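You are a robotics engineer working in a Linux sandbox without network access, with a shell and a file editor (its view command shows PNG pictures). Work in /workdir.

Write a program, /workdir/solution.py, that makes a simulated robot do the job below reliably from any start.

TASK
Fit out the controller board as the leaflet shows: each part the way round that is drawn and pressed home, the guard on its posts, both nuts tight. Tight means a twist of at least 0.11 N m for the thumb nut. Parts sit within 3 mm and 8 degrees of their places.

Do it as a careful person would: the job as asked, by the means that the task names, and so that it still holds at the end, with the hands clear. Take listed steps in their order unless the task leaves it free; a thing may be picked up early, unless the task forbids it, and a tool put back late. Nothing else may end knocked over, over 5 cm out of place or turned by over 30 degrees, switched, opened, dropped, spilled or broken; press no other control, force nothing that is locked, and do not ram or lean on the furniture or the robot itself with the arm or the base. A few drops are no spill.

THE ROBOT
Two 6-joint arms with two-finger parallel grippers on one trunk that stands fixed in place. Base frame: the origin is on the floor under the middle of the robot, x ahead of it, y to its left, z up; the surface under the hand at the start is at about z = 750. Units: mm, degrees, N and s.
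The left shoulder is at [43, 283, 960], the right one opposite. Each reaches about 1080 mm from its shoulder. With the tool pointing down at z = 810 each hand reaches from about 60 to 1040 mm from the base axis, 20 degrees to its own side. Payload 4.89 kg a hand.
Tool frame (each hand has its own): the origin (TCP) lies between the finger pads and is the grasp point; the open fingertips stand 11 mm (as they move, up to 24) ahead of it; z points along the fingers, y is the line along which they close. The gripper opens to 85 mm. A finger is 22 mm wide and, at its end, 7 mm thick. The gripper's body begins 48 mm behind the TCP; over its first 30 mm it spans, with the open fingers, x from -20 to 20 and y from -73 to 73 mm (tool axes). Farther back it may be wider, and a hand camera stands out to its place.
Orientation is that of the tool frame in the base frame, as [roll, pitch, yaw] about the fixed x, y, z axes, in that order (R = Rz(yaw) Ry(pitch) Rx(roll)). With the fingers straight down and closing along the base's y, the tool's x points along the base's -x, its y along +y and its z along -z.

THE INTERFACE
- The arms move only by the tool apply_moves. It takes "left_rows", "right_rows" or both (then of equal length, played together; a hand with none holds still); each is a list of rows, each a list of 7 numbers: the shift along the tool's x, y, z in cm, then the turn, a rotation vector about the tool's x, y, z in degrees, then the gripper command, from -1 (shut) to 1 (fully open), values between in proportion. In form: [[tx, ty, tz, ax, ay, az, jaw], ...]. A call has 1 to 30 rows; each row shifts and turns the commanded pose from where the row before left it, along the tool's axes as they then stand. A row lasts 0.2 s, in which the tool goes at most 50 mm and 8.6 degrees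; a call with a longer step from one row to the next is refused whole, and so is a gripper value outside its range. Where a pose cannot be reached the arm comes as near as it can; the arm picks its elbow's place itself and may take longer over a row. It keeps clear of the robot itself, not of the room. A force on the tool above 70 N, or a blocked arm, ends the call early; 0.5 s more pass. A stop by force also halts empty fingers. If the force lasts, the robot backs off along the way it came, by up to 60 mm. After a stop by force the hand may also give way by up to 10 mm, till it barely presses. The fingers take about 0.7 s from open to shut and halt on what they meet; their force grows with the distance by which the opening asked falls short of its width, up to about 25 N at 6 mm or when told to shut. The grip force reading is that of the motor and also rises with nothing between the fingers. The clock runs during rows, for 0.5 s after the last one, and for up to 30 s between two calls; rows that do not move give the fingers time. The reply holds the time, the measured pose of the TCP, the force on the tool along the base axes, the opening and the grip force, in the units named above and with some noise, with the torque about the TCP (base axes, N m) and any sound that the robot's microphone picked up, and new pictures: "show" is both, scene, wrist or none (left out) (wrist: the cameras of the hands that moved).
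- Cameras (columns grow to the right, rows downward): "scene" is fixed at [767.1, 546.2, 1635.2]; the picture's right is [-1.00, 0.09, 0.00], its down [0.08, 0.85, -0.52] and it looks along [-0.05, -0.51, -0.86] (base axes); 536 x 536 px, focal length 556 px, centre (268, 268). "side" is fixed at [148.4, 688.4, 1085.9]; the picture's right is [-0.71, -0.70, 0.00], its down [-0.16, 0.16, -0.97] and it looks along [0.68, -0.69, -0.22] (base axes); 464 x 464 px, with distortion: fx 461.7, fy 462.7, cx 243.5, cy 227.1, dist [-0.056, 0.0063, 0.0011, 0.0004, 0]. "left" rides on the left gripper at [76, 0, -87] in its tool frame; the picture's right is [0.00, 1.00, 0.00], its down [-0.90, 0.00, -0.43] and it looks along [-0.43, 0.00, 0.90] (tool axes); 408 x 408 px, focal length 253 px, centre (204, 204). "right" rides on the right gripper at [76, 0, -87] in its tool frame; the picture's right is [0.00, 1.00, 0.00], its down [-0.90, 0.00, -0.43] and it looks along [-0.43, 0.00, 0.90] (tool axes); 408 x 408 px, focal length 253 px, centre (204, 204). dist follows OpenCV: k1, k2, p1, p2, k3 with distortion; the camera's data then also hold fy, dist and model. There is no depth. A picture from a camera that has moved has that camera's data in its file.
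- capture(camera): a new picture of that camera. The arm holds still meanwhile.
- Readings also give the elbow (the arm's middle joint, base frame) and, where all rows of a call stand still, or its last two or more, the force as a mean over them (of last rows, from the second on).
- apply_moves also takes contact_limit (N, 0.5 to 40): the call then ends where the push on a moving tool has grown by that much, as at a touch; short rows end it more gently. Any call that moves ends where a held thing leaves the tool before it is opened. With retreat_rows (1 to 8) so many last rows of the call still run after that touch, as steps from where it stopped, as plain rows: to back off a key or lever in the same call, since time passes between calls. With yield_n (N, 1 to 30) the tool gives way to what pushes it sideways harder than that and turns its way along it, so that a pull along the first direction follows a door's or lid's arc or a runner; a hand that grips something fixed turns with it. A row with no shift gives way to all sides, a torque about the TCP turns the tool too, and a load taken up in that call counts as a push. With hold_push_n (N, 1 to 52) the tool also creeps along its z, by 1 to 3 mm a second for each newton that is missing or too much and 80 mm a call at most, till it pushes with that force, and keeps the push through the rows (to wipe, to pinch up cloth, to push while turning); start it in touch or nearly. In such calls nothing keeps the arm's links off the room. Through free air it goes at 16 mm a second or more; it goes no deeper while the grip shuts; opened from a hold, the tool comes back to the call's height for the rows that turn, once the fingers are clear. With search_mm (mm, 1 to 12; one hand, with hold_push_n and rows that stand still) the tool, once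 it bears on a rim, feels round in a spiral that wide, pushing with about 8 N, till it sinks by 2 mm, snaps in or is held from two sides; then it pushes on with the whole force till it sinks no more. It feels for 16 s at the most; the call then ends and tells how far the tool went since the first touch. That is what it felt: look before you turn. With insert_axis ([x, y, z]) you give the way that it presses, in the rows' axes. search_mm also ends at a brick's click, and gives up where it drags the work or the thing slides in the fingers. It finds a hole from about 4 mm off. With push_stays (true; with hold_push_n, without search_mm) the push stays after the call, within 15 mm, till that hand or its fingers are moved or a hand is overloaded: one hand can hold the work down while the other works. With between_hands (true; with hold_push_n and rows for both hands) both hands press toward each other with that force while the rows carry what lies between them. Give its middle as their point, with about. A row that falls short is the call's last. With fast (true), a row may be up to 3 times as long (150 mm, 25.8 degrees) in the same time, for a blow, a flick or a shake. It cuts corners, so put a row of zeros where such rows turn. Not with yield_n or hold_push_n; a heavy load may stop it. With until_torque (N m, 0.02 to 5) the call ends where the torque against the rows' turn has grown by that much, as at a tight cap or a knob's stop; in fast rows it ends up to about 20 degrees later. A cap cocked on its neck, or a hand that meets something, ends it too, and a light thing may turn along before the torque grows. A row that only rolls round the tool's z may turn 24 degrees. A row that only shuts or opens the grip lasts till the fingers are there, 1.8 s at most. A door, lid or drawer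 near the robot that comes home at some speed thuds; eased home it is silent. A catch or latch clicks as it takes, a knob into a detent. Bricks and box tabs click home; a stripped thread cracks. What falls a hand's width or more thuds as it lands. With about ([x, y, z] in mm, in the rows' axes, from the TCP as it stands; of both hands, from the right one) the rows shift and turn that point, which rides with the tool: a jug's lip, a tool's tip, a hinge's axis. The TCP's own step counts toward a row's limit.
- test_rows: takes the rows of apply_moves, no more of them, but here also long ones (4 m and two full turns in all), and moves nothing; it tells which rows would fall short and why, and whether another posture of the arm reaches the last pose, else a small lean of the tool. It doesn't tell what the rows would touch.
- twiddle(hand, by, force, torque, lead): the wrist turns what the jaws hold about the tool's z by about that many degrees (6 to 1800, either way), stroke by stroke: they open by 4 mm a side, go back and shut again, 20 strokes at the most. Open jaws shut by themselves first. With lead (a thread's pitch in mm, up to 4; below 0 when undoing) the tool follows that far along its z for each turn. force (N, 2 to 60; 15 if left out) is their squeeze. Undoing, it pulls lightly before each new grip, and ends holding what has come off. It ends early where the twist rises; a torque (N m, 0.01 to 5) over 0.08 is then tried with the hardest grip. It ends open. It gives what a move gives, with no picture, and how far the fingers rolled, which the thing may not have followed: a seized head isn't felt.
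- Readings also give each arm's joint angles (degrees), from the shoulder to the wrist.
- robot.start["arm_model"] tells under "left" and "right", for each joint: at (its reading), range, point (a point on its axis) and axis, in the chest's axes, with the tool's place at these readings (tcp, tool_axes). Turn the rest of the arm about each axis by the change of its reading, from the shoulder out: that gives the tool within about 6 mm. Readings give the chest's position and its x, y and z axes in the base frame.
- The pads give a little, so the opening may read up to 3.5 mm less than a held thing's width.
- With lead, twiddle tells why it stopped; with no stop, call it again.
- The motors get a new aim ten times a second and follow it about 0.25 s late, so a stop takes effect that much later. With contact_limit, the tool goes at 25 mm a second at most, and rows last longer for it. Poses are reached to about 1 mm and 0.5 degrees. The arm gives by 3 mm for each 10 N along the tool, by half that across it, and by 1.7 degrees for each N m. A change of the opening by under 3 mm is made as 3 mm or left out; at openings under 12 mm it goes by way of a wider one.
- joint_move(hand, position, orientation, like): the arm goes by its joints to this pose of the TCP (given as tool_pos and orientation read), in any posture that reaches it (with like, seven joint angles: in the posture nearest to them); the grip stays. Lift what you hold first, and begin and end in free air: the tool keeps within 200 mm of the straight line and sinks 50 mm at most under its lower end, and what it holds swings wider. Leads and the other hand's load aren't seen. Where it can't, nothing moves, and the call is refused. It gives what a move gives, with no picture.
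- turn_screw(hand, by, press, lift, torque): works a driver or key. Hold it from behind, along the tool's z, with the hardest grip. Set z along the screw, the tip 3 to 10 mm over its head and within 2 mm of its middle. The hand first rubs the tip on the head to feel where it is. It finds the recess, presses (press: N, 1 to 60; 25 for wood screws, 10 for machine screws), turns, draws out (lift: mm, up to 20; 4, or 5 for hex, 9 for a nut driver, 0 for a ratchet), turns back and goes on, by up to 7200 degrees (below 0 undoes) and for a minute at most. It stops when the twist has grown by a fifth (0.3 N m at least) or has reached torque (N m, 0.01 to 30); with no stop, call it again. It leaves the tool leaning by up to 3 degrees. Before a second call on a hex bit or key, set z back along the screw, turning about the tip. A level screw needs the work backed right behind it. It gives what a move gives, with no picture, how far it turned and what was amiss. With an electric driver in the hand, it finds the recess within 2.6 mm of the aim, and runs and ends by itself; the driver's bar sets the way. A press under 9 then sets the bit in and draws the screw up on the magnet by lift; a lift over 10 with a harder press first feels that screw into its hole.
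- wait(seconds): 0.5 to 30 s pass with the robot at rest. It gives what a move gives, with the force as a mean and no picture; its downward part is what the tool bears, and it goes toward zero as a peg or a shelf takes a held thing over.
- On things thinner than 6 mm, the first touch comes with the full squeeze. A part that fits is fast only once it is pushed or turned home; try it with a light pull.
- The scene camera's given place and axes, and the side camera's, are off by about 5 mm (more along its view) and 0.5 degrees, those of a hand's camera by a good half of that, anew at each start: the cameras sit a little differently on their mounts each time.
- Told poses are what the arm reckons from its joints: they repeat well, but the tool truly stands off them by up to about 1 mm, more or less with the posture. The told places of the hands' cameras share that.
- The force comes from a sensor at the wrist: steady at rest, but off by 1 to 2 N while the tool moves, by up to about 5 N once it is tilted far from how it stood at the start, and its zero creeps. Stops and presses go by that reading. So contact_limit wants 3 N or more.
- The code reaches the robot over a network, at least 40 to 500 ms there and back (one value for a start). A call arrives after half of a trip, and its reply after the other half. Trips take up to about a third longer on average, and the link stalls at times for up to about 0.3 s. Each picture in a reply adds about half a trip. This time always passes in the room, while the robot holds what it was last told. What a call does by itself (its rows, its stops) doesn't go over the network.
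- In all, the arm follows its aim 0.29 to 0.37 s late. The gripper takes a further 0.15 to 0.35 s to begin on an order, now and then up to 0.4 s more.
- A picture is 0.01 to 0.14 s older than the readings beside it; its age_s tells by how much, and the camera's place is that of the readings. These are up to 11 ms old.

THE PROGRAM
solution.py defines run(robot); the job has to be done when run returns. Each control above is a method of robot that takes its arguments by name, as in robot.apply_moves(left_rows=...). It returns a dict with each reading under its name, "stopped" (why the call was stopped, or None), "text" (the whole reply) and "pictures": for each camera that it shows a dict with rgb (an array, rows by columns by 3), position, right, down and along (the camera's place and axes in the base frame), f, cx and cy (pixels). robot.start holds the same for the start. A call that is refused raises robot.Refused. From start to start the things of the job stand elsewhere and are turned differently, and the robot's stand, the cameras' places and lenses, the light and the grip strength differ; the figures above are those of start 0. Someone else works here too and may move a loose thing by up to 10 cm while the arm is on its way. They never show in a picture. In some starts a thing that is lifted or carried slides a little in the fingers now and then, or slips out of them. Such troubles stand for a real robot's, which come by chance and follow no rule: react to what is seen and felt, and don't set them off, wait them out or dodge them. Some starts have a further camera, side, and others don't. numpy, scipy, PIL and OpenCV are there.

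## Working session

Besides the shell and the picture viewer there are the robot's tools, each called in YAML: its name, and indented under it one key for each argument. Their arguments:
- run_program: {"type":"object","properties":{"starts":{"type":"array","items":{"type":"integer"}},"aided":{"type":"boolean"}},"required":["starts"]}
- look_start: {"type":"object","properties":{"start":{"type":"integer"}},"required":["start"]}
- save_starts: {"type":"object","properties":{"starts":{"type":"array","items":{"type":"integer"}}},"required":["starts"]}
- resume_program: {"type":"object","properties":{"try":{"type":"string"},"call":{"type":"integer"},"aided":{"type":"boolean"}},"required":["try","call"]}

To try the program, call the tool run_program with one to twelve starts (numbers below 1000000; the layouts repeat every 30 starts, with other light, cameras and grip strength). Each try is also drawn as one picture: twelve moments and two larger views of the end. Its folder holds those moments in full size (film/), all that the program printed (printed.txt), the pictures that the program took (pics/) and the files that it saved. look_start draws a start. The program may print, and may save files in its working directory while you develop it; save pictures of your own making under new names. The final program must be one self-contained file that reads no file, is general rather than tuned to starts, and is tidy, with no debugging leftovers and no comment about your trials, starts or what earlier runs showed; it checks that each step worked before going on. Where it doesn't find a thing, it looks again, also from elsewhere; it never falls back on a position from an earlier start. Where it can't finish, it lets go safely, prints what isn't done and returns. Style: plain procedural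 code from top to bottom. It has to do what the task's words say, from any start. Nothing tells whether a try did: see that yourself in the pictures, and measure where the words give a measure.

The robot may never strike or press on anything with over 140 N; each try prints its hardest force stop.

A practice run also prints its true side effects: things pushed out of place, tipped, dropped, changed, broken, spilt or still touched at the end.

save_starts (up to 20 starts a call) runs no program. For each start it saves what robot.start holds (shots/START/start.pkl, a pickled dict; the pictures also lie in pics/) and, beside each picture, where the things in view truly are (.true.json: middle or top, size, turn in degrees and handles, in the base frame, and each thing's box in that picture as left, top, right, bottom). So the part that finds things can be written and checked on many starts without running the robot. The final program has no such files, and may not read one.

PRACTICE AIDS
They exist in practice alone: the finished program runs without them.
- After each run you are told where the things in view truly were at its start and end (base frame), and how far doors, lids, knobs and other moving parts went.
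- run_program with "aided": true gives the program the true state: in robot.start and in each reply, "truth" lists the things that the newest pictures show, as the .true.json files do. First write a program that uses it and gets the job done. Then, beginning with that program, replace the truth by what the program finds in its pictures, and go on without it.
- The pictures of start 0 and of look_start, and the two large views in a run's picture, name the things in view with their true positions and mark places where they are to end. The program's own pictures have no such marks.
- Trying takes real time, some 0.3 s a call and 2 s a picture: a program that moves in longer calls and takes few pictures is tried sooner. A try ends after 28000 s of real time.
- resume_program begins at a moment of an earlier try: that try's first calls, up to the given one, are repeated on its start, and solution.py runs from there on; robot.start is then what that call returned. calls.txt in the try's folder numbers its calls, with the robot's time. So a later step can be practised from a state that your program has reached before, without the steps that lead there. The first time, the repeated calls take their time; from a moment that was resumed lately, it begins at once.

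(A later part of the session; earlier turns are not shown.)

```bash
cd /workdir; cat dev/p7_job.py
```

```text
# ---------- The job


def grasp(hand, part, T, way, extra, deeper=0):
    """From a little way behind: closes in on the part at T, or so much deeper if nothing is in the way, and shuts the fingers on it."""
    goal = T @ way.grip
    slide(hand, backed(goal, 22), 5)
    met = creep(hand, backed(goal, -deeper), 5)
    short = (inv(tool(hand)) @ goal)[2, 3]
    if not met and short > 0.55:
        met = creep(hand, backed(tool(hand), -short - 0.2), 5)
    if met: note("closed in", met, round(short, 2), (inv(goal) @ tool(hand))[:3, 3], opening(hand))
    if short < 2:
        move(hand, jaw=way.width - 1, still=2)
        move(hand, jaw=0, still=2)
        note("shut", opening(hand), way.width, S.last[hand + "_gripper_force"], S.last[hand + "_wrist_force"])
    if short >= 2 or not (3 if way.rough else way.width - 2.5) < opening(hand) < way.width + 1.8:
        move(hand, jaw=way.width + extra)
        slide(hand, backed(goal, 30))
        raise Setback(f"the fingers did not get hold of the {part.kind}")
    part.in_hand, part.width = inv(way.grip), opening(hand) if way.rough else way.width
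    part.in_hand[[0, 2], 3] += (inv(tool(hand)) @ goal)[[0, 2], 3]
    S.held[hand] = part


def check_held(hand):
    part = S.held[hand]
    if not -2.5 < opening(hand) - part.width < 2.5:
        raise Setback(f"the {part.kind} has slipped")


def pick(part, way):
    """Takes a part from where it lies, after a last look at it."""
    S.tag = "pick " + part.kind
    hand, before = way.hand, backed(part.T @ way.spun @ way.grip, 30)
    rest(OTHER[hand], before)
    travel(hand, before, jaw=way.width + way.extra, show="wrist")
    view = snap(hand)
    follow_kit([view], middle_of(part), S.kit)
    fit = glance(view, part, part.T, lattice(1.5, 0.5) @ np.eye(3), 0.2)
    if fit.score < 0.25 and fit.share < 0.15:
        raise Setback(f"the {part.kind} is not where it was")
    by_blades = "fuse" in part.kind and abs(way.grip[2, 1]) > 0.3
    grasp(hand, part, fit.T @ way.spun, way, way.extra, 1.3 * by_blades)
    slide(hand, shifted(tool(hand), (24 + 8 * (part.kind == "guard")) * EZ), 4)
    check_held(hand)


def stays(fit, T):
    """Whether a fit lies at T, as nearly as the two arms agree."""
    return apart(fit.kind, fit.T, T) < 5 and np.linalg.norm(middle_of(fit) - carry(T, S.shape[fit.kind].middle)) < 2


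def present(hand, B):
    """Holds the part out to the other hand, which looks at it from round the pose B (in the part's frame) and measures how it is held."""
    part, other = S.held[hand], OTHER[hand]
    S.tag = "present " + part.kind
    shape = S.shape[part.kind]
    T = meeting(part.kind, hand, inv(part.in_hand), B, part.width)
    if T is None:
        raise Setback(f"the hands cannot meet at the {part.kind}")
    rest(other)
    travel(hand, T @ inv(part.in_hand))
    check_held(hand)
    G, S.jaw[other], poses = tool(hand), 85, []
    obstacles = around(other)
    for x, y in ((-55, 45), (-55, -45), (10, 0)):
        tries = (T @ B @ pose([x * f, y * f, -back]) for back in range(15, 100, 12) for f in (1, 0.6))
        poses.append(next((U for U in tries if reachable(other, U) and clearance(other, [U], obstacles) > 8), None))
    views = [with_kit(view, lying()) for view in look(other, poses)]
    if len(views) < 2:
        raise Setback(f"the {part.kind} cannot be seen in the hand")
    if wrong_way_round(views, part.kind, G @ part.in_hand):
        note("TURNED ROUND")
        part.in_hand = part.in_hand @ HALF_TURN
    T = G @ part.in_hand
    fit = polish(views, part.kind, T)
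    if fit.share < 0.3 or not stays(fit, T):
        swung = [nudged(T, carry(T, shape.middle), np.r_[0, 0, 0, G[:3, 1] * np.radians(a)]) for a in range(-90, 91, 10)]
        starts = best_starts(views, part.kind, swung, lattice(12, 2, G[:3, [0, 2]].T), 3)
        fit = max([fit] + [polish(views, part.kind, U) for U in starts], key=lambda fit: fit.score * (1 + 0.3 * stays(fit, T)))
    note("other hand sees", (middle_of(fit) - carry(T, shape.middle)) @ G[:3, :3], np.degrees(rotvec(fit.T[:3, :3] @ T[:3, :3].T)) @ G[:3, :3], "score", round(fit.score, 2), round(fit.share, 2))
    remember(views, fit)
    if fit.share < 0.1:
        raise Setback(f"the {part.kind} does not show in the hand")
    # The pads keep the part square to them: it can only have swung about their axis.
    swing = rotvec(G[:3, :3].T @ fit.T[:3, :3] @ part.in_hand[:3, :3].T)[1]
    if part.kind in ROUND:
        was, now = part.in_hand[:3, 2], fit.T[:3, 2] @ G[:3, :3]
        swing = np.arctan2(np.cross(was, now)[1], was @ now)
    middle = carry(part.in_hand, shape.middle)
    off = carry(inv(G), middle_of(fit)) - middle
    seen = nudged(part.in_hand, middle, np.r_[off * (1, 0, 1), EY * swing])
    part.in_hand = nudged(part.in_hand, middle, np.r_[0, 0, 0, EY * swing / 2]) if stays(fit, T) else seen
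    return shifted(G @ seen, off[1] * G[:3, 1])


def present_grip(hand):
    """The grip in which a hand now holds its part."""
    return SimpleNamespace(grip=inv(S.held[hand].in_hand), width=S.held[hand].width, hand=hand, rough=False, cost=0)


def examine(hand):
    """Has the other hand's camera measure how the part sits in this one's fingers."""
    part = S.held[hand]
    A, middle = inv(part.in_hand), S.shape[part.kind].middle
    for x in (A[:3, 1], -A[:3, 1], -A[:3, 2], A[:3, 2]):
        for z in (A[:3, 0], -A[:3, 0]):
            B = pose(middle - 45 * z, axes(z, x))
            if meeting(part.kind, hand, A, B, part.width) is not None:
                present(hand, B)
                rest(OTHER[hand])
                return
    raise Setback(f"the {part.kind} cannot be shown to the other hand")


def hand_over(giver):
    """Passes the part to the other hand, in a grip that brings it nearer to being seated."""
    part, taker, shown, T = S.held[giver], OTHER[giver], None, None
    for _ in range(4):
        pair = takeover(part, [present_grip(giver)], 0.5, 2)
        if pair is None:
            raise Setback(f"the other hand cannot take the {part.kind}")
        take = pair[1]
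        swing = np.inf if shown is None else np.linalg.norm(rotvec((inv(shown) @ part.in_hand @ take.grip)[:3, :3]))
        if swing < 0.6 and strain(taker, T @ take.grip) < np.inf:
            break
        shown = part.in_hand @ take.grip
        T = present(giver, take.grip)
    S.tag = "take " + part.kind
    note("take", take.width, take.grip[:3, 2], carry(take.grip, 24 * EZ), round(take.cost, 1))
    width = part.width
    travel(taker, backed(T @ take.grip, 28), jaw=take.width + 9)
    check_held(giver)
    grasp(taker, part, T, take, 9)
    S.held[giver] = None
    move(giver, jaw=width + 8)
    withdraw(giver, 45)
    check_held(taker)
    rest(giver)


def load(hand):
    """How hard a hand presses down."""
    return S.last[hand + "_wrist_force"][2] - S.unloaded


def bear(hand, force, floor):
    """Goes down step by step until the hand bears on something with that force, or is at the height of the floor."""
    for _ in range(16):
        if load(hand) > force - 1.5 or tool(hand)[2, 3] < floor:
            break
        move(hand, [shifted(tool(hand), -np.clip((force - load(hand)) / 3, 1.3, 3) * EZ)])
        note("   bear %.1f:%.0f%s" % (tool(hand)[2, 3] - floor - 3, load(hand), "*" * S.snaps))


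def ease(hand):
    """Takes the hand's weight off what it presses on."""
    for _ in range(4):
        if load(hand) > 3.5:
            move(hand, [shifted(tool(hand), max(1.2, (load(hand) - 1) / 3) * EZ)])


def press_home(hand, part):
    """Presses on a part's top with the shut fingertips, of this hand unless it cannot reach there. Gives the hand that did."""
    ways = presses(part, hand) or presses(part, OTHER[hand])
    if not ways:
        raise Setback(f"the {part.kind} cannot be pressed")
    hand, on_part = ways[0].hand, ways[0].grip
    rest(OTHER[hand], part.T @ on_part)
    travel(hand, shifted(part.T @ on_part, (LEAD[part.kind] + 6) * EZ), jaw=0, show="wrist")
    follow_kit([snap(hand)], middle_of(part), S.board)
    T = part.T @ on_part
    slide(hand, shifted(T, 6 * EZ), 3)
    S.unloaded, S.snaps = S.last[hand + "_wrist_force"][2], 0
    bear(hand, 33, T[2, 3] - 3)
    proud = tool(hand)[2, 3] - T[2, 3]
    note("pressed", round(proud, 2), round(slant(T)), S.last[hand + "_wrist_force"])
    ease(hand)
    withdraw(hand, 40)
    if proud > 0.5 and not S.snaps:
        raise Setback(f"the {part.kind} does not go home")
    return hand


def tighten(hand):
    """Runs the held nut down its stud until the twist has risen. Says whether it has."""
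    for _ in range(5):
        S.last = S.robot.twiddle(hand=hand, by=1800, force=15, torque=0.16, lead=0.8)
        S.jaw[hand] = opening(hand)
        note("twiddle", S.last["stopped"], S.last.get("fingers rolled"), carry(inv(S.K), tool(hand)[:3, 3]), S.last[hand + "_wrist_force"])
        if S.last["stopped"]:
            return "torque" in S.last["stopped"]
    return False


def insert(hand, goal):
    """Lowers the held part into its place. Where it lands beside its holes, it is tried a little to each side. Says whether it is in."""
    part = S.held[hand]
    lead, pinned = LEAD[part.kind], part.kind in CROWN
    force = np.clip(0.75 * S.last[hand + "_gripper_force"], 14, 20) if pinned else 6
    sideways = axes(EZ, goal[:3, 0])[:, :2]
    for aside in [(0, 0), (0, 0), (1.1, 0), (-1.1, 0), (0, 1), (0, -1), (2.2, 0), (-2.2, 0)][:8 if pinned else 2]:
        home_in(hand, shifted(goal, sideways @ aside + (lead + 2) * EZ), carry(part.in_hand, -lead * EZ))
        S.unloaded, S.snaps = S.last[hand + "_wrist_force"][2], 0
        note("homed", aside, (tool(hand)[:3, 3] - goal[:3, 3]), np.degrees(rotvec(tool(hand)[:3, :3] @ goal[:3, :3].T)), round(force, 1))
        bear(hand, force, goal[2, 3] - 3)
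        if not pinned and tool(hand)[2, 3] - goal[2, 3] > lead - 2.3:
            move(hand, still=4, hold_push_n=8, search_mm=3, insert_axis=list(map(float, -tool(hand)[2, :3])))
        off = tool(hand)[:3, 3] - goal[:3, 3]
        ease(hand)
        if S.snaps or off[2] < (3 if part.kind == "guard" else lead - 2.3):
            note("IN", part.kind, off)
            return True
        note("MISSED", part.kind, off)
        check_held(hand)
    return False


def let_go(hand, back):
    """Opens the fingers a little and draws the hand back along them."""
    width, S.held[hand] = S.held[hand].width, None
    move(hand, jaw=width + 8)
    withdraw(hand, back)
    q = joints(hand, tool(hand))
    if q is not None and abs(q[5]) > 166:
        slide(hand, tool(hand) @ pose(R=turn(EZ, 18 * SIDE[hand] * np.sign(q[5]))))


def sits(hand, part):
    """Looks whether a part that was let go is in its place."""
    move(hand, jaw=max(opening(hand), 45), show="wrist")
    view = snap(hand)
    follow_kit([view], middle_of(part), S.board)
    fit = glance(view, part, part.T, lattice(4, 0.5), 0.5)
    return fit.off < 1.7 and fit.share > 0.12


def seat(hand, local, sure):
    """Sets the held part into its place on the kit. Says whether it did; if not, the part is still held."""
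    part = S.held[hand]
    S.tag = "seat " + part.kind
    kind, lead = part.kind, LEAD[part.kind]
    travel(hand, shifted(S.K @ local, (lead + 7) * EZ) @ inv(part.in_hand), show="wrist")
    check_held(hand)
    view = snap(hand)
    if not follow_kit([view], carry(S.K, local[:3, 3]), S.board):
        note("BOARD UNSEEN")
        withdraw(hand, 30)
        view = snap(hand)
        follow_kit([view], carry(S.K, local[:3, 3]), S.board)
    fit = glance(view, part, tool(hand) @ part.in_hand, lattice(5, 0.5, EY[None]), 0.7)
    if fit.share > 0.12 and fit.off < (3 if sure else 1.2):
        part.in_hand = inv(tool(hand)) @ fit.T
    elif not sure:
        return False
    goal = S.K @ local @ inv(part.in_hand)
    if not insert(hand, goal):
        slide(hand, shifted(goal, (lead + 8) * EZ), 4)
        return False
    fast = tighten(hand) if kind == "nut" else S.snaps or kind == "guard"
    part.T = S.K @ local
    let_go(hand, 45)
    if kind in CROWN and not (fast and sits(hand, part)):
        fast = sits(press_home(hand, part), part)
    elif kind not in CROWN:
        fast = fast and sits(hand, part)
    if not fast:
        raise Setback(f"the {kind} does not sit right")
    note("SEATED", kind, truth_near(middle_of(part)), "wanted", middle_of(part))
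    part.fitted = True
    return True


def nearly_seated(part):
    """Whether a loose part already stands in its holes or on its posts."""
    place = S.K @ pose(next_place(part.kind))
    off = middle_of(part) - carry(place, S.shape[part.kind].middle)
    return np.hypot(off[0], off[1]) < 1.6 and -2 < off[2] < {"guard": 2, "nut": 6}.get(part.kind, 4.5) and apart(part.kind, part.T, place) < 8


def finish(part):
    """Presses home or tightens a part that already stands in its place."""
    ways = seats(part, grips(part.kind))
    if not ways:
        raise Setback(f"the {part.kind} cannot be reached")
    way, height = ways[0], part.T[2, 3]
    rest(OTHER[way.hand])
    part.T = S.K @ way.local
    if part.kind in CROWN:
        press_home(way.hand, part)
    elif part.kind == "nut":
        T = shifted(part.T, max(0, height - part.T[2, 3]) * EZ)
        travel(way.hand, backed(T @ way.grip, 30), jaw=way.width + 8)
        grasp(way.hand, part, T, way, 8)
        tight = tighten(way.hand)
        let_go(way.hand, 45)
        if not (tight and sits(way.hand, part)):
            raise Setback("the nut does not get tight")
    note("FINISHED", part.kind, truth_near(middle_of(part)), "wanted", middle_of(part))
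    part.fitted = True


def put_down(hand, choice, wanted=None):
    """Lays the held part down on a free spot: well away from the wanted part, or, if it is that part, so that it can be fitted from there."""
    part = S.held[hand]
    S.tag = "put down " + part.kind
    ways = rests(hand, choice)
    if not ways:
        raise Setback(f"there is no room to lay the {part.kind} down")
    if wanted and wanted is not part:
        ways = [way for way in ways if gaps(boxes_of(changed(part, T=way.T)), boxes_of(wanted), 40).min() > 32] or ways
    trials = ways[:2] + ways[2::len(ways) // 5 + 1] if wanted is part and part.kind == unfitted()[0] else []
    way = next((way for way in trials if whole_way(changed(part, T=way.T), 1)), ways[0])
    rest(OTHER[hand], way.G)
    travel(hand, shifted(way.G, 28 * EZ))
    creep(hand, shifted(way.G, -3 * EZ), 4)
    note("put down", middle_of(changed(part, T=way.T)), tool(hand)[:3, 3] - way.G[:3, 3])
    part.T = way.T
    let_go(hand, 45)


def bring(hand):
    """Gets the held part into its place, by way of the other hand if this one's grip does not do for that."""
    part, sure = S.held[hand], False
    for _ in range(6):
        ways = [way for way in seats(part, [present_grip(hand)], 2) if way.hand == hand]
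        if not ways:
            hand_over(hand)
            hand, sure = OTHER[hand], False
        elif seat(hand, ways[0].local, sure):
            return
        elif sure:
            break
        else:
            examine(hand)
            sure = True
    raise Setback(f"the {part.kind} does not go in")


def recover(choice):
    """After a setback: lays down what is still held and gets both hands clear."""
    for hand in sorted(HANDS, key=lambda hand: S.held[hand] is not None):
        part = S.held[hand]
        if part and opening(hand) < 1.5:
            forget(part)
            S.held[hand] = None
        S.jaw[hand] = 0 if S.held[hand] else opening(hand)
        if clearance(hand, [tool(hand)], around(hand)) < 3:
            if S.held[hand]:
                slide(hand, shifted(tool(hand), 30 * EZ), 5)
            else:
                withdraw(hand, 35)
        if S.held[hand]:
            put_down(hand, choice)
        rest(hand)


def shove(part):
    """Pushes a part a little way towards free room."""
    ways = shoves(part)
    if not ways:
        raise Setback(f"there is no room for the fingers at the {part.kind}")
    way = ways[min(5 * max(0, part.tries - 2), len(ways) - 1)]
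    note("NUDGE", part.kind, way.hand, way.ahead, slant(way.T), round(way.cost, 1))
    rest(OTHER[way.hand], way.T)
    travel(way.hand, backed(way.T, 30), jaw=0)
    if not creep(way.hand, way.T, 5):
        creep(way.hand, shifted(way.T, 14 * way.ahead), 7)
        part.T = shifted(part.T, way.ahead * max(0, (tool(way.hand) - way.T)[:3, 3] @ way.ahead - 2))
    withdraw(way.hand, 35)


def make_room(wanted):
    """Moves a part that cannot be fitted from where it lies to a free spot, or else a neighbour that is in the fingers' way."""
    part, way = wanted, any_pick(wanted, room(wanted))
    for other in sorted(lying(wanted), key=lambda other: gaps(boxes_of(other), boxes_of(wanted), 60).min())[:3]:
        if way is None and not other.fitted and any_pick(wanted, room(wanted, other)):
            inspect(other)
            part, way = other, any_pick(other, room(other))
    if way is None:
        return shove(wanted)
    note("STAGING", part.kind, way.hand, way.rough, way.width, way.extra, round(way.cost, 1))
    pick(part, way)
    put_down(way.hand, wanted.tries, wanted)


def on_board(part):
    return (np.abs(carry(inv(S.K), middle_of(part))[:2]) < (68, 113)).all()


def fit_next(kind):
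    """Fits one part of this kind, trying anew after setbacks. What has fallen onto the board is dealt with first."""
    searches = 0
    for attempt in range(18):
        S.lost |= attempt in (6, 12)
        try:
            if attempt:
                recover(attempt)
            while S.lost or searches < 3 and not any(part.kind == kind and not part.fitted for part in S.parts):
                searches += not S.lost
                survey(searches > 0)
            loose = [part for part in S.parts if not part.fitted and (part.kind == kind or on_board(part) and part.tries < 2)]
            if not loose:
                break
            part = min(loose, key=lambda part: (not on_board(part), part.tries, -part.score))
            part.tries += 1
            inspect(part)
            if part.kind == kind and nearly_seated(part):
                return finish(part)
            if part.tries % 4 == 0 and kind != "guard" and not on_board(part):
                shove(part)
                continue
            way = part.kind == kind and whole_way(part, 2 if part.T[2, 2] < -0.7 or part.tries > 2 else 1)
            if way:
                note("plan", kind, way.hand, way.width, way.extra, way.grip[:3, 2], carry(way.grip, 24 * EZ), round(way.cost, 1))
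                pick(part, way)
                return bring(way.hand)
            if on_board(part) or all(other.tries for other in loose):
                make_room(part)
        except (Setback, S.robot.Refused) as trouble:
            note("SETBACK", kind, trouble)
            print(f"Trying again: {str(trouble).split(';')[0]}.")
    raise Setback(f"the {kind} could not be {'fitted' if any(part.kind == kind and not part.fitted for part in S.parts) else 'found'}")


def review():
    """Looks over the board once more. Gives the fitted parts, outside the guard, that do not show in their places."""
    S.tag = "review"
    hand, views = "left" if S.K[1, 3] > 0 else "right", []
    rest(OTHER[hand])
    S.jaw[hand] = 85
    for x, y, yaw, back in ((0, 50, -90, -30), (0, -50, -90, -30), (-10, 0, 0, -110)):
        place = carry(S.K, [x, y, 0])
        views += look(hand, [viewpoint(hand, camera_over(hand, place, yaw * SIDE[hand], [back, 0, 190]), place)[1]])
    rest(hand)
    follow_kit(views, S.K[:3, 3], S.board)
    return [part.kind for part in S.parts if part.fitted and part.kind != "driver" and not shows_in_place(views, part)]
```

```bash
cd /workdir; cat dev/p6_plan.py dev/p8_run.py
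```

```text
# ---------- Planning grips


def least_gap(boxes, poses, obstacles):
    """For each pose of the boxes, how near they come to the obstacles (up to 8 mm)."""
    if not len(poses) or not len(obstacles):
        return np.full(len(poses), 8.0)
    return np.concatenate([np.minimum(gaps(spread(boxes, chunk).reshape(-1, 15), obstacles, 8).reshape(len(chunk), -1).min(1), 8)
                           for chunk in np.array_split(poses, len(poses) // 200 + 1)])


def jaws_gap(ways, frame, obstacles, extra):
    """The same for the hand at each of these grips on a part, with its fingers anywhere between shut on it and so much wider."""
    out, widths = np.zeros(len(ways)), np.array([way.width for way in ways])
    for width in np.unique(widths):
        poses = frame @ np.array([way.grip for way in ways if way.width == width])
        out[widths == width] = least_gap(blocks(hand_spans(width + extra, width)), poses, obstacles)
    return out


@functools.cache
def grips(kind):
    """All ways to hold a part: the tool's pose in the part's frame, the width between the fingers and a cost."""
    ways = []
    for axis, spans, cost in PINCHES[kind]:
        spans, y = np.reshape(spans, (3, 2)), np.eye(3)[axis]
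        centre, width = spans.mean(1), np.ptp(spans[axis])
        face = np.stack(np.meshgrid(*[[0] if a == axis else np.linspace(*spans[a], 13) - centre[a] for a in range(3)]), -1).reshape(-1, 3)
        for z in [turn(y, a) @ np.eye(3)[axis - 1] for a in range(0, 360, 15)]:
            x = np.cross(y, z)
            for depth in [d for d in (3.5, 4, 4.5, 5.2, 6, 7, 8.5, 10, 12, 15, 19) if d < np.ptp(face @ z) + 6]:
                end = (face @ z).min() + depth
                for offset in (0,) if kind in ROUND and abs(z[2]) > 0.9 else np.arange(-20, 21, 2):
                    side, ahead = 11 - np.abs(face @ x - offset), end - face @ z
                    inside = np.minimum(np.minimum(side, ahead), 0.7 * (side + ahead - 3))
                    if inside.max() > 3.4:
                        lever = np.sqrt(face[inside > 0].var(0).sum())
                        total = cost + 20 / (min(inside.max(), 8) - 1) + 10 / (lever + 0.5) + 0.1 * abs(offset)
                        ways += [SimpleNamespace(grip=pose(centre + offset * x + (end - tip(width)) * z, axes(z, s * x)), width=width, rough=False, cost=total)
                                 for s in (1, -1)]
    free = jaws_gap([changed(way, width=way.width + 0.8) for way in ways], np.eye(4), blocks(S.shape[kind].spans), 0) > 0.2
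    return [way for way, ok in zip(ways, free) if ok]


def pinches(part):
    """Ways to pinch a part from above at any angle. It may turn as the fingers shut, so they serve only to move it."""
    shape, ways = S.shape[part.kind], []
    for R in [turn(EZ, yaw) @ turn(EY, lean) @ DOWN for yaw in range(0, 360, 10) for lean in (0, 20, -20, 35, -35)]:
        x, y, z = ((carry(part.T, np.vstack([shape.points, shape.hull])) - middle_of(part)) @ R).T
        for end in z.min() + np.array([4, 4.6, 6, 8, 11]):
            for offset in (0, 5, -5, 9, -9):
                inside = np.minimum(11 - np.abs(x - offset), end - z)
                met = inside > -0.5
                sides = [met & (s * y > (s * y[met]).max(initial=0) - 0.8) & (inside > 2.4) for s in (1, -1)]
                if sides[0].any() and sides[1].any():
                    width, spots = np.ptp(y[met]), [x[side] for side in sides]
                    skew = np.abs(spots[0][:, None] - spots[1]).min() / width
                    if skew < 0.6:
                        G = pose(middle_of(part) + R @ [offset, y[met].min() + width / 2, end - tip(width)], R)
                        hold = min(inside[side].max() for side in sides)
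                        ways.append(SimpleNamespace(grip=inv(part.T) @ G, width=np.ceil(width), rough=True,
                                                    cost=6 + 10 * skew + 20 / min(hold, 8) + abs(offset) / 4))
    return ways


def cheapest(ways, count=None):
    return sorted([way for way in ways if way.cost < np.inf], key=lambda way: way.cost)[:count]


def slant(T):
    """How far a tool leans from pointing straight down."""
    return math.degrees(math.acos(max(-1, min(-T[2, 2], 1))))


def nearby(boxes, place, radius=150):
    """Those of the boxes that come near a place."""
    return boxes[gaps(blocks([np.repeat(place, 2) + [-1, 1] * 3]), boxes, 0)[0] < radius]


def strain(hand, T, away=30, elbow=16):
    """A cost for how awkward a pose is for the arm, also so far back along the tool; infinite beyond its reach."""
    if not (reachable(hand, T, elbow) and reachable(hand, backed(T, away), elbow - 4)):
        return np.inf
    q = joints(hand, T)
    return max(0, 35 - q[2]) / 12 + abs(q[5]) / 150 + max(0, abs(q[5]) - 150) / 8 + max(0, abs(q[4] - 90) - 55) / 8


def picks(part, grips, gap, obstacles):
    """Those of the grips with which a hand can take a part from where it lies, with so much room round the fingers. The best first."""
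    out, obstacles = [], nearby(obstacles, middle_of(part))
    for spun in range(0, 90, 15) if part.kind in ROUND else (0,):
        spun = pose(R=turn(EZ, spun))
        T = part.T @ spun
        ways = [way for way in grips if slant(T @ way.grip) < 50]
        for extra, cost in ((10, 0), (6.5, 1), (3.5, 3)):
            left = jaws_gap(ways, T, obstacles, extra)
            out += [changed(way, spun=spun, extra=extra, cost=way.cost + cost + slant(T @ way.grip) / 20 + 1.5 / (free - gap + 0.8))
                    for way, free in zip(ways, left) if free > gap]
            ways = [way for way, free in zip(ways, left) if free <= gap]
    return cheapest(changed(way, hand=hand, cost=way.cost + strain(hand, part.T @ way.spun @ way.grip))
                    for way in cheapest(out, 900) for hand in HANDS)


def any_pick(part, obstacles):
    """The best way to take a part only to lay it down elsewhere. None if the fingers have no room."""
    ways, tilt = grips(part.kind), angle(part.T[:3, 2], EZ)
    if part.kind in ROUND and tilt > 60:
        ways = [way for way in ways if slant(way.grip) < tilt - 35]
    elif part.kind not in ROUND + ("guard",):
        ways = ways + pinches(part)
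    for gap in (0.6, -0.2):
        for way in picks(part, ways, gap, obstacles):
            return way
    return None


def standing_out(boxes, height):
    """Those of the boxes that reach above a height."""
    return boxes[boxes[:, 2] + np.abs(boxes[:, 12:] * boxes[:, 3:6]).sum(1) > height]


def shoves(part):
    """Ways to push a part towards free room with the shut fingertips: the tool's first pose and the direction. The best first."""
    place, hull, ways = middle_of(part), carry(part.T, S.shape[part.kind].hull), []
    obstacles = nearby(room(part), place)
    walls = np.vstack([standing_out(obstacles, hull[:, 2].min() + 2), blocks([(-300, -155, -700, 700, -4, 30)], S.K)])
    face = np.array([(x, y, tip(0)) for x in (-11, 11) for y in (-7, 7)])
    for heading in range(0, 360, 15):
        ahead = turn(EZ, heading) @ EX
        aside, starts = cross(ahead, EZ), []
        leans = [np.eye(3), turn(aside, 25), turn(aside, -25), turn(ahead, 16), turn(ahead, -16)]
        free = least_gap(boxes_of(part), np.array([pose(far * ahead + EZ) for far in (0, 3, 7, 12, 18)]), walls)
        for R in [lean @ turn(EZ, heading + yaw) @ DOWN for lean in leans for yaw in range(0, 360, 90)]:
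            for height in (place[2] - 1, hull[:, 2].max() - 2.5):
                back = ((hull - place) @ ahead).min() - (face @ R.T @ ahead).max() - 2
                starts += [pose([*(place + back * ahead + off * aside)[:2], height - (face @ R[2]).min()], R)
                           for off in (0, 7, -7)]
        fingers = blocks(hand_spans(1, 0))
        room_left = np.min([least_gap(fingers, np.array(starts), boxes_of(part)) + 0.5]
                           + [least_gap(fingers, pose(far * ahead) @ np.array(starts), obstacles) for far in (0, 6, 12)], 0)
        cost = 3 * max(0, free[0] - free.min()) - free[-1]
        ways += [SimpleNamespace(hand=hand, T=T, ahead=ahead, cost=cost + 2 / gap + 0.3 * (i % 3 > 0) + slant(T) / 20 + strain(hand, T))
                 for i, (T, gap) in enumerate(zip(starts, room_left)) if gap > 0.5 for hand in HANDS]
    return cheapest(ways)


def unfitted():
    """The kinds of the parts that are still to be fitted, in the leaflet's order."""
    kinds = list(ORDER)
    for part in S.parts:
        if part.fitted:
            kinds.remove(part.kind)
    return kinds


def next_place(kind):
    return PLACES[kind][sum(part.fitted and part.kind == kind for part in S.parts)]


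def seats(part, ways, spare=0):
    """Those of the grips with which a hand can set a part into its next place, each with the part's pose on the kit."""
    kind, place, out = part.kind, next_place(part.kind), []
    obstacles = nearby(room(part), carry(S.K, place))
    ways = [changed(way, aside=np.linalg.norm(carry(way.grip, 20 * EZ)[:2])) for way in ways
            if slant(way.grip) < (1 if kind == "nut" else 31) + 3 * spare]
    ways = [way for way in ways if way.aside < 13 + spare]
    for spun in range(0, 360, 30) if kind in ROUND else (0, 180) if kind in SYMMETRIC else (0,):
        local = pose(place, turn(EZ, spun))
        T = S.K @ local
        full, part_way = [jaws_gap(ways, shifted(T, rise * EZ), obstacles, 8) > 0.9 - 0.3 * spare for rise in (0, 1.5 + spare / 2)]
        out += [changed(way, hand=hand, local=local, cost=way.cost + 3 * (not whole) + slant(way.grip) / 5 + way.aside / 2.5
                        + strain(hand, T @ way.grip, 15, (10 if kind == "nut" else 18) - spare))
                for way, whole, ok in zip(ways, full, part_way) if ok for hand in HANDS]
    return cheapest(out)


def presses(part, hand):
    """Ways for a hand to set its shut fingertips on a part's top: the tool's pose in the part's frame. The best first."""
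    top, ways = carry(part.T, CROWN[part.kind]), []
    obstacles = nearby(room(part), top)
    for yaw in range(0, 360, 30):
        for lean in (0, 5, 10, 20, 28):
            R = turn(lean_axis(hand, top), lean) @ turn(EZ, yaw) @ DOWN
            T = pose(top - tip(0) * R[:, 2] + 9 * abs(R[2, 0]) * EZ + 7 * abs(R[2, 1]) * EZ, R)
            if least_gap(blocks(hand_spans(2, 0)), T[None], obstacles)[0] > 2:
                cost = lean + strain(hand, T, 15, 10) + np.linalg.norm(rotvec(R.T @ tool(hand)[:3, :3]))
                ways.append(SimpleNamespace(hand=hand, grip=inv(part.T) @ T, cost=cost))
    return cheapest(ways)


def meeting(kind, giver, A, B, width):
    """The part's pose for both hands to be at it (at A and B in its frame), low over the kit and at ease. None if there is none."""
    across, down = A[:3, 2] - B[:3, 2], A[:3, 2] + B[:3, 2]
    opposed = np.linalg.norm(down) < 0.9
    frame = axes(across, down if np.linalg.norm(down) > 0.1 else A[:3, 0])
    boxes = np.vstack([blocks(hand_spans(width + 12, width), A), blocks(hand_spans(85, 5), B), blocks(hand_spans(85, 5), backed(B, 30))])
    tries = [(abs(yaw) / 40 + abs(roll) / (90 if opposed else 20) + height / 25 + abs(S.K[1, 3] + y) / 200, yaw, roll, height, y)
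             for yaw in range(-60, 61, 15) for roll in (range(-180, 180, 30) if opposed else (0, -20, 20))
             for height in (55, 80, 120) for y in (-160, 160)]
    best, obstacles = (np.inf, None), room()
    for cost, yaw, roll, height, y in sorted(tries):
        if cost < best[0]:
            R = turn(EZ, yaw) @ turn(EY, roll) @ axes(-SIDE[giver] * EY, -EZ) @ frame.T
            T = pose(carry(S.K, [-35, y, height]) - R @ S.shape[kind].middle, R)
            cost += 2 * strain(giver, T @ A, 45, 25) + 2 * strain(OTHER[giver], T @ B, 45, 25)
            if cost < best[0] and least_gap(boxes, T[None], obstacles)[0] > 7.9:
                best = cost, T
    return best[1]


def sample(ways, count):
    """So many different ones of these grips: the best, and ever fewer of the others."""
    ways = cheapest({(way.hand, way.grip.tobytes()): way for way in cheapest(ways)[::-1]}.values())
    spare = max(0, len(ways) - count)
    return [ways[i + int(spare * (i / count) ** 3)] for i in range(min(count, len(ways)))]


def pair_costs(gives, takes, gap):
    """What each grip to give costs together with each grip to take; infinite where the hands have no room beside each other."""
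    costs = np.full((len(gives), len(takes)), np.inf)
    for j, take in enumerate(takes):
        fit = [i for i, give in enumerate(gives) if give.hand != take.hand and -0.55 < give.grip[:3, 2] @ take.grip[:3, 2] < 0.4]
        room_left = jaws_gap([gives[i] for i in fit], np.eye(4), blocks(hand_spans(take.width + 9, take.width), take.grip), 8)
        costs[fit, j] = [gives[i].cost + take.cost + 3 / free if free > gap else np.inf for i, free in zip(fit, room_left)]
    return costs


def takeover(part, gives, gap, changes):
    """The best pair of grips to give and to take a part, for it to be seated after at most so many changes of hands. None if there is none."""
    gives = sample(gives, 700)
    takes = sample(seats(part, grips(part.kind)), 260 if len(gives) > 1 else 1500)
    for change in range(changes):
        if change:
            sideways = sample([changed(way, hand=hand) for way in grips(part.kind) if abs(way.grip[2, 2]) < 0.55 for hand in HANDS], 1400)
            onward = pair_costs(sideways, sample(takes, 200), 1.5).min(1, initial=np.inf)
            takes = sample([changed(way, cost=cost) for way, cost in zip(sideways, onward)], 260 if len(gives) > 1 else 1500)
        costs = pair_costs(gives, takes, gap)
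        for i, j in zip(*np.unravel_index(costs.argsort(None)[[*range(min(costs.size, 8)), *range(8, min(costs.size, 200), 16)]], costs.shape)):
            if costs[i, j] < np.inf and meeting(part.kind, gives[i].hand, gives[i].grip, takes[j].grip, gives[i].width) is not None:
                return gives[i], takes[j]
    return None


def whole_way(part, changes):
    """The best pick from which a part gets into its place, with one hand or by changing hands. None if there is none."""
    ways = picks(part, grips(part.kind), 0.7, room(part))
    costs = {(way.hand, way.grip.tobytes()): way.cost for way in seats(part, grips(part.kind))[::-1]}
    for way in cheapest([changed(way, cost=way.cost + costs.get((way.hand, way.grip.tobytes()), np.inf)) for way in ways], 1):
        return way
    pair = takeover(part, ways, 1.2, changes) if ways and costs else None
    return pair and pair[0]


def free_spots(part):
    """Places to lay a part down with room round them, the best first. The guard rests on its rack or across two holders."""
    if part.kind == "guard":
        loose = np.vstack([boxes_of(other) for other in lying(part) if not other.fitted] + [blocks(S.board.spans[:1], S.K)])
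        free = gaps(blocks([box(x, y, 166, 30, 0, 20) for x, y, _ in GUARD_RESTS], S.K), loose, 80).min(1)
        return [carry(S.K, GUARD_RESTS[i]) for i in np.argsort(-free) if free[i] > 1]
    spots = carry(S.K, np.mgrid[-100:41:10, -300:301:10, 0:1].reshape(3, -1).T)
    obstacles = standing_out(room(part), S.K[2, 3] + 1)
    posts = spread(blocks([(-0.1, 0.1, -0.1, 0.1, 2, 38)]), np.array([pose(spot) for spot in spots]))[:, 0]
    free = np.minimum(gaps(posts, obstacles, 50).min(1) - S.shape[part.kind].radius, 22)
    order = np.argsort(np.abs(spots[:, 1]) / 40 + spots[:, 0] / 30 - free)
    return [spots[i] for i in order if free[i] > 0]


def rests(hand, choice):
    """Ways to lay the held part down with room for the fingers: its pose and the tool's. The choice varies its turn. The best first."""
    part = S.held[hand]
    shape, obstacles, ways = S.shape[part.kind], room(), []
    hanging = pose(R=DOWN) @ part.in_hand
    flat, tilt = levelled(part.kind, hanging)[:3, :3], angle(hanging[:3, 2], EZ)
    if part.kind in ROUND and 55 < tilt < 145:
        flat = turn(cross(hanging[:3, 2], EZ), tilt - 90) @ hanging[:3, :3]
    yaws = 90 - np.degrees(np.arctan2(flat[1, 0], flat[0, 0])) + np.array([0, 180]) if part.kind == "guard" else range(0, 360, 30)
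    for rank, spot in enumerate(free_spots(part)[:60]):
        for yaw in yaws:
            R = S.K[:3, :3] @ turn(EZ, yaw) @ flat
            T = pose([*(spot - R @ shape.middle)[:2], spot[2] - (shape.hull @ R[2]).min()], R)
            G = T @ inv(part.in_hand)
            cost = rank * (4 if part.kind == "guard" else 0.1) + strain(hand, G, 45) + abs((yaw - 120 * choice + 180) % 360 - 180) / 60
            ways.append(SimpleNamespace(T=T, G=G, cost=cost))
    ways, fingers = cheapest(ways), blocks(hand_spans(part.width + 8, part.width))
    for rise in (3, 6, 10, 15) if ways else ():
        free = least_gap(fingers, np.array([shifted(way.G, rise * EZ) for way in ways]), obstacles)
        if free.max() > 1.5:
            return [way for way, gap in zip(ways, free) if gap > 1.5]
    return []
def stand_clear():
    """Takes both hands away from the work. A part that finds no free spot is lowered until it touches, and let go there."""
    for choice in range(4):
        try:
            return recover(choice)
        except (Setback, S.robot.Refused) as trouble:
            print(f"Trying again: {trouble}.")
    for hand in HANDS:
        if S.held[hand]:
            creep(hand, shifted(tool(hand), (S.K[2, 3] - tool(hand)[2, 3]) * EZ), 4)
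            let_go(hand, 60)


def run(robot):
    start(robot)
    try:
        get_bearings()
        for kind in ORDER:
            fit_next(kind)
        for kind in review():
            print(f"In doubt: the {kind} does not show in its place.")
    except (Setback, robot.Refused) as trouble:
        print(f"Stopped: {trouble}.")
    if S.K is not None:
        stand_clear()
    print("Not done: " + ", ".join(unfitted()) + "." if unfitted() else "All parts are fitted and both nuts are tight.")
```

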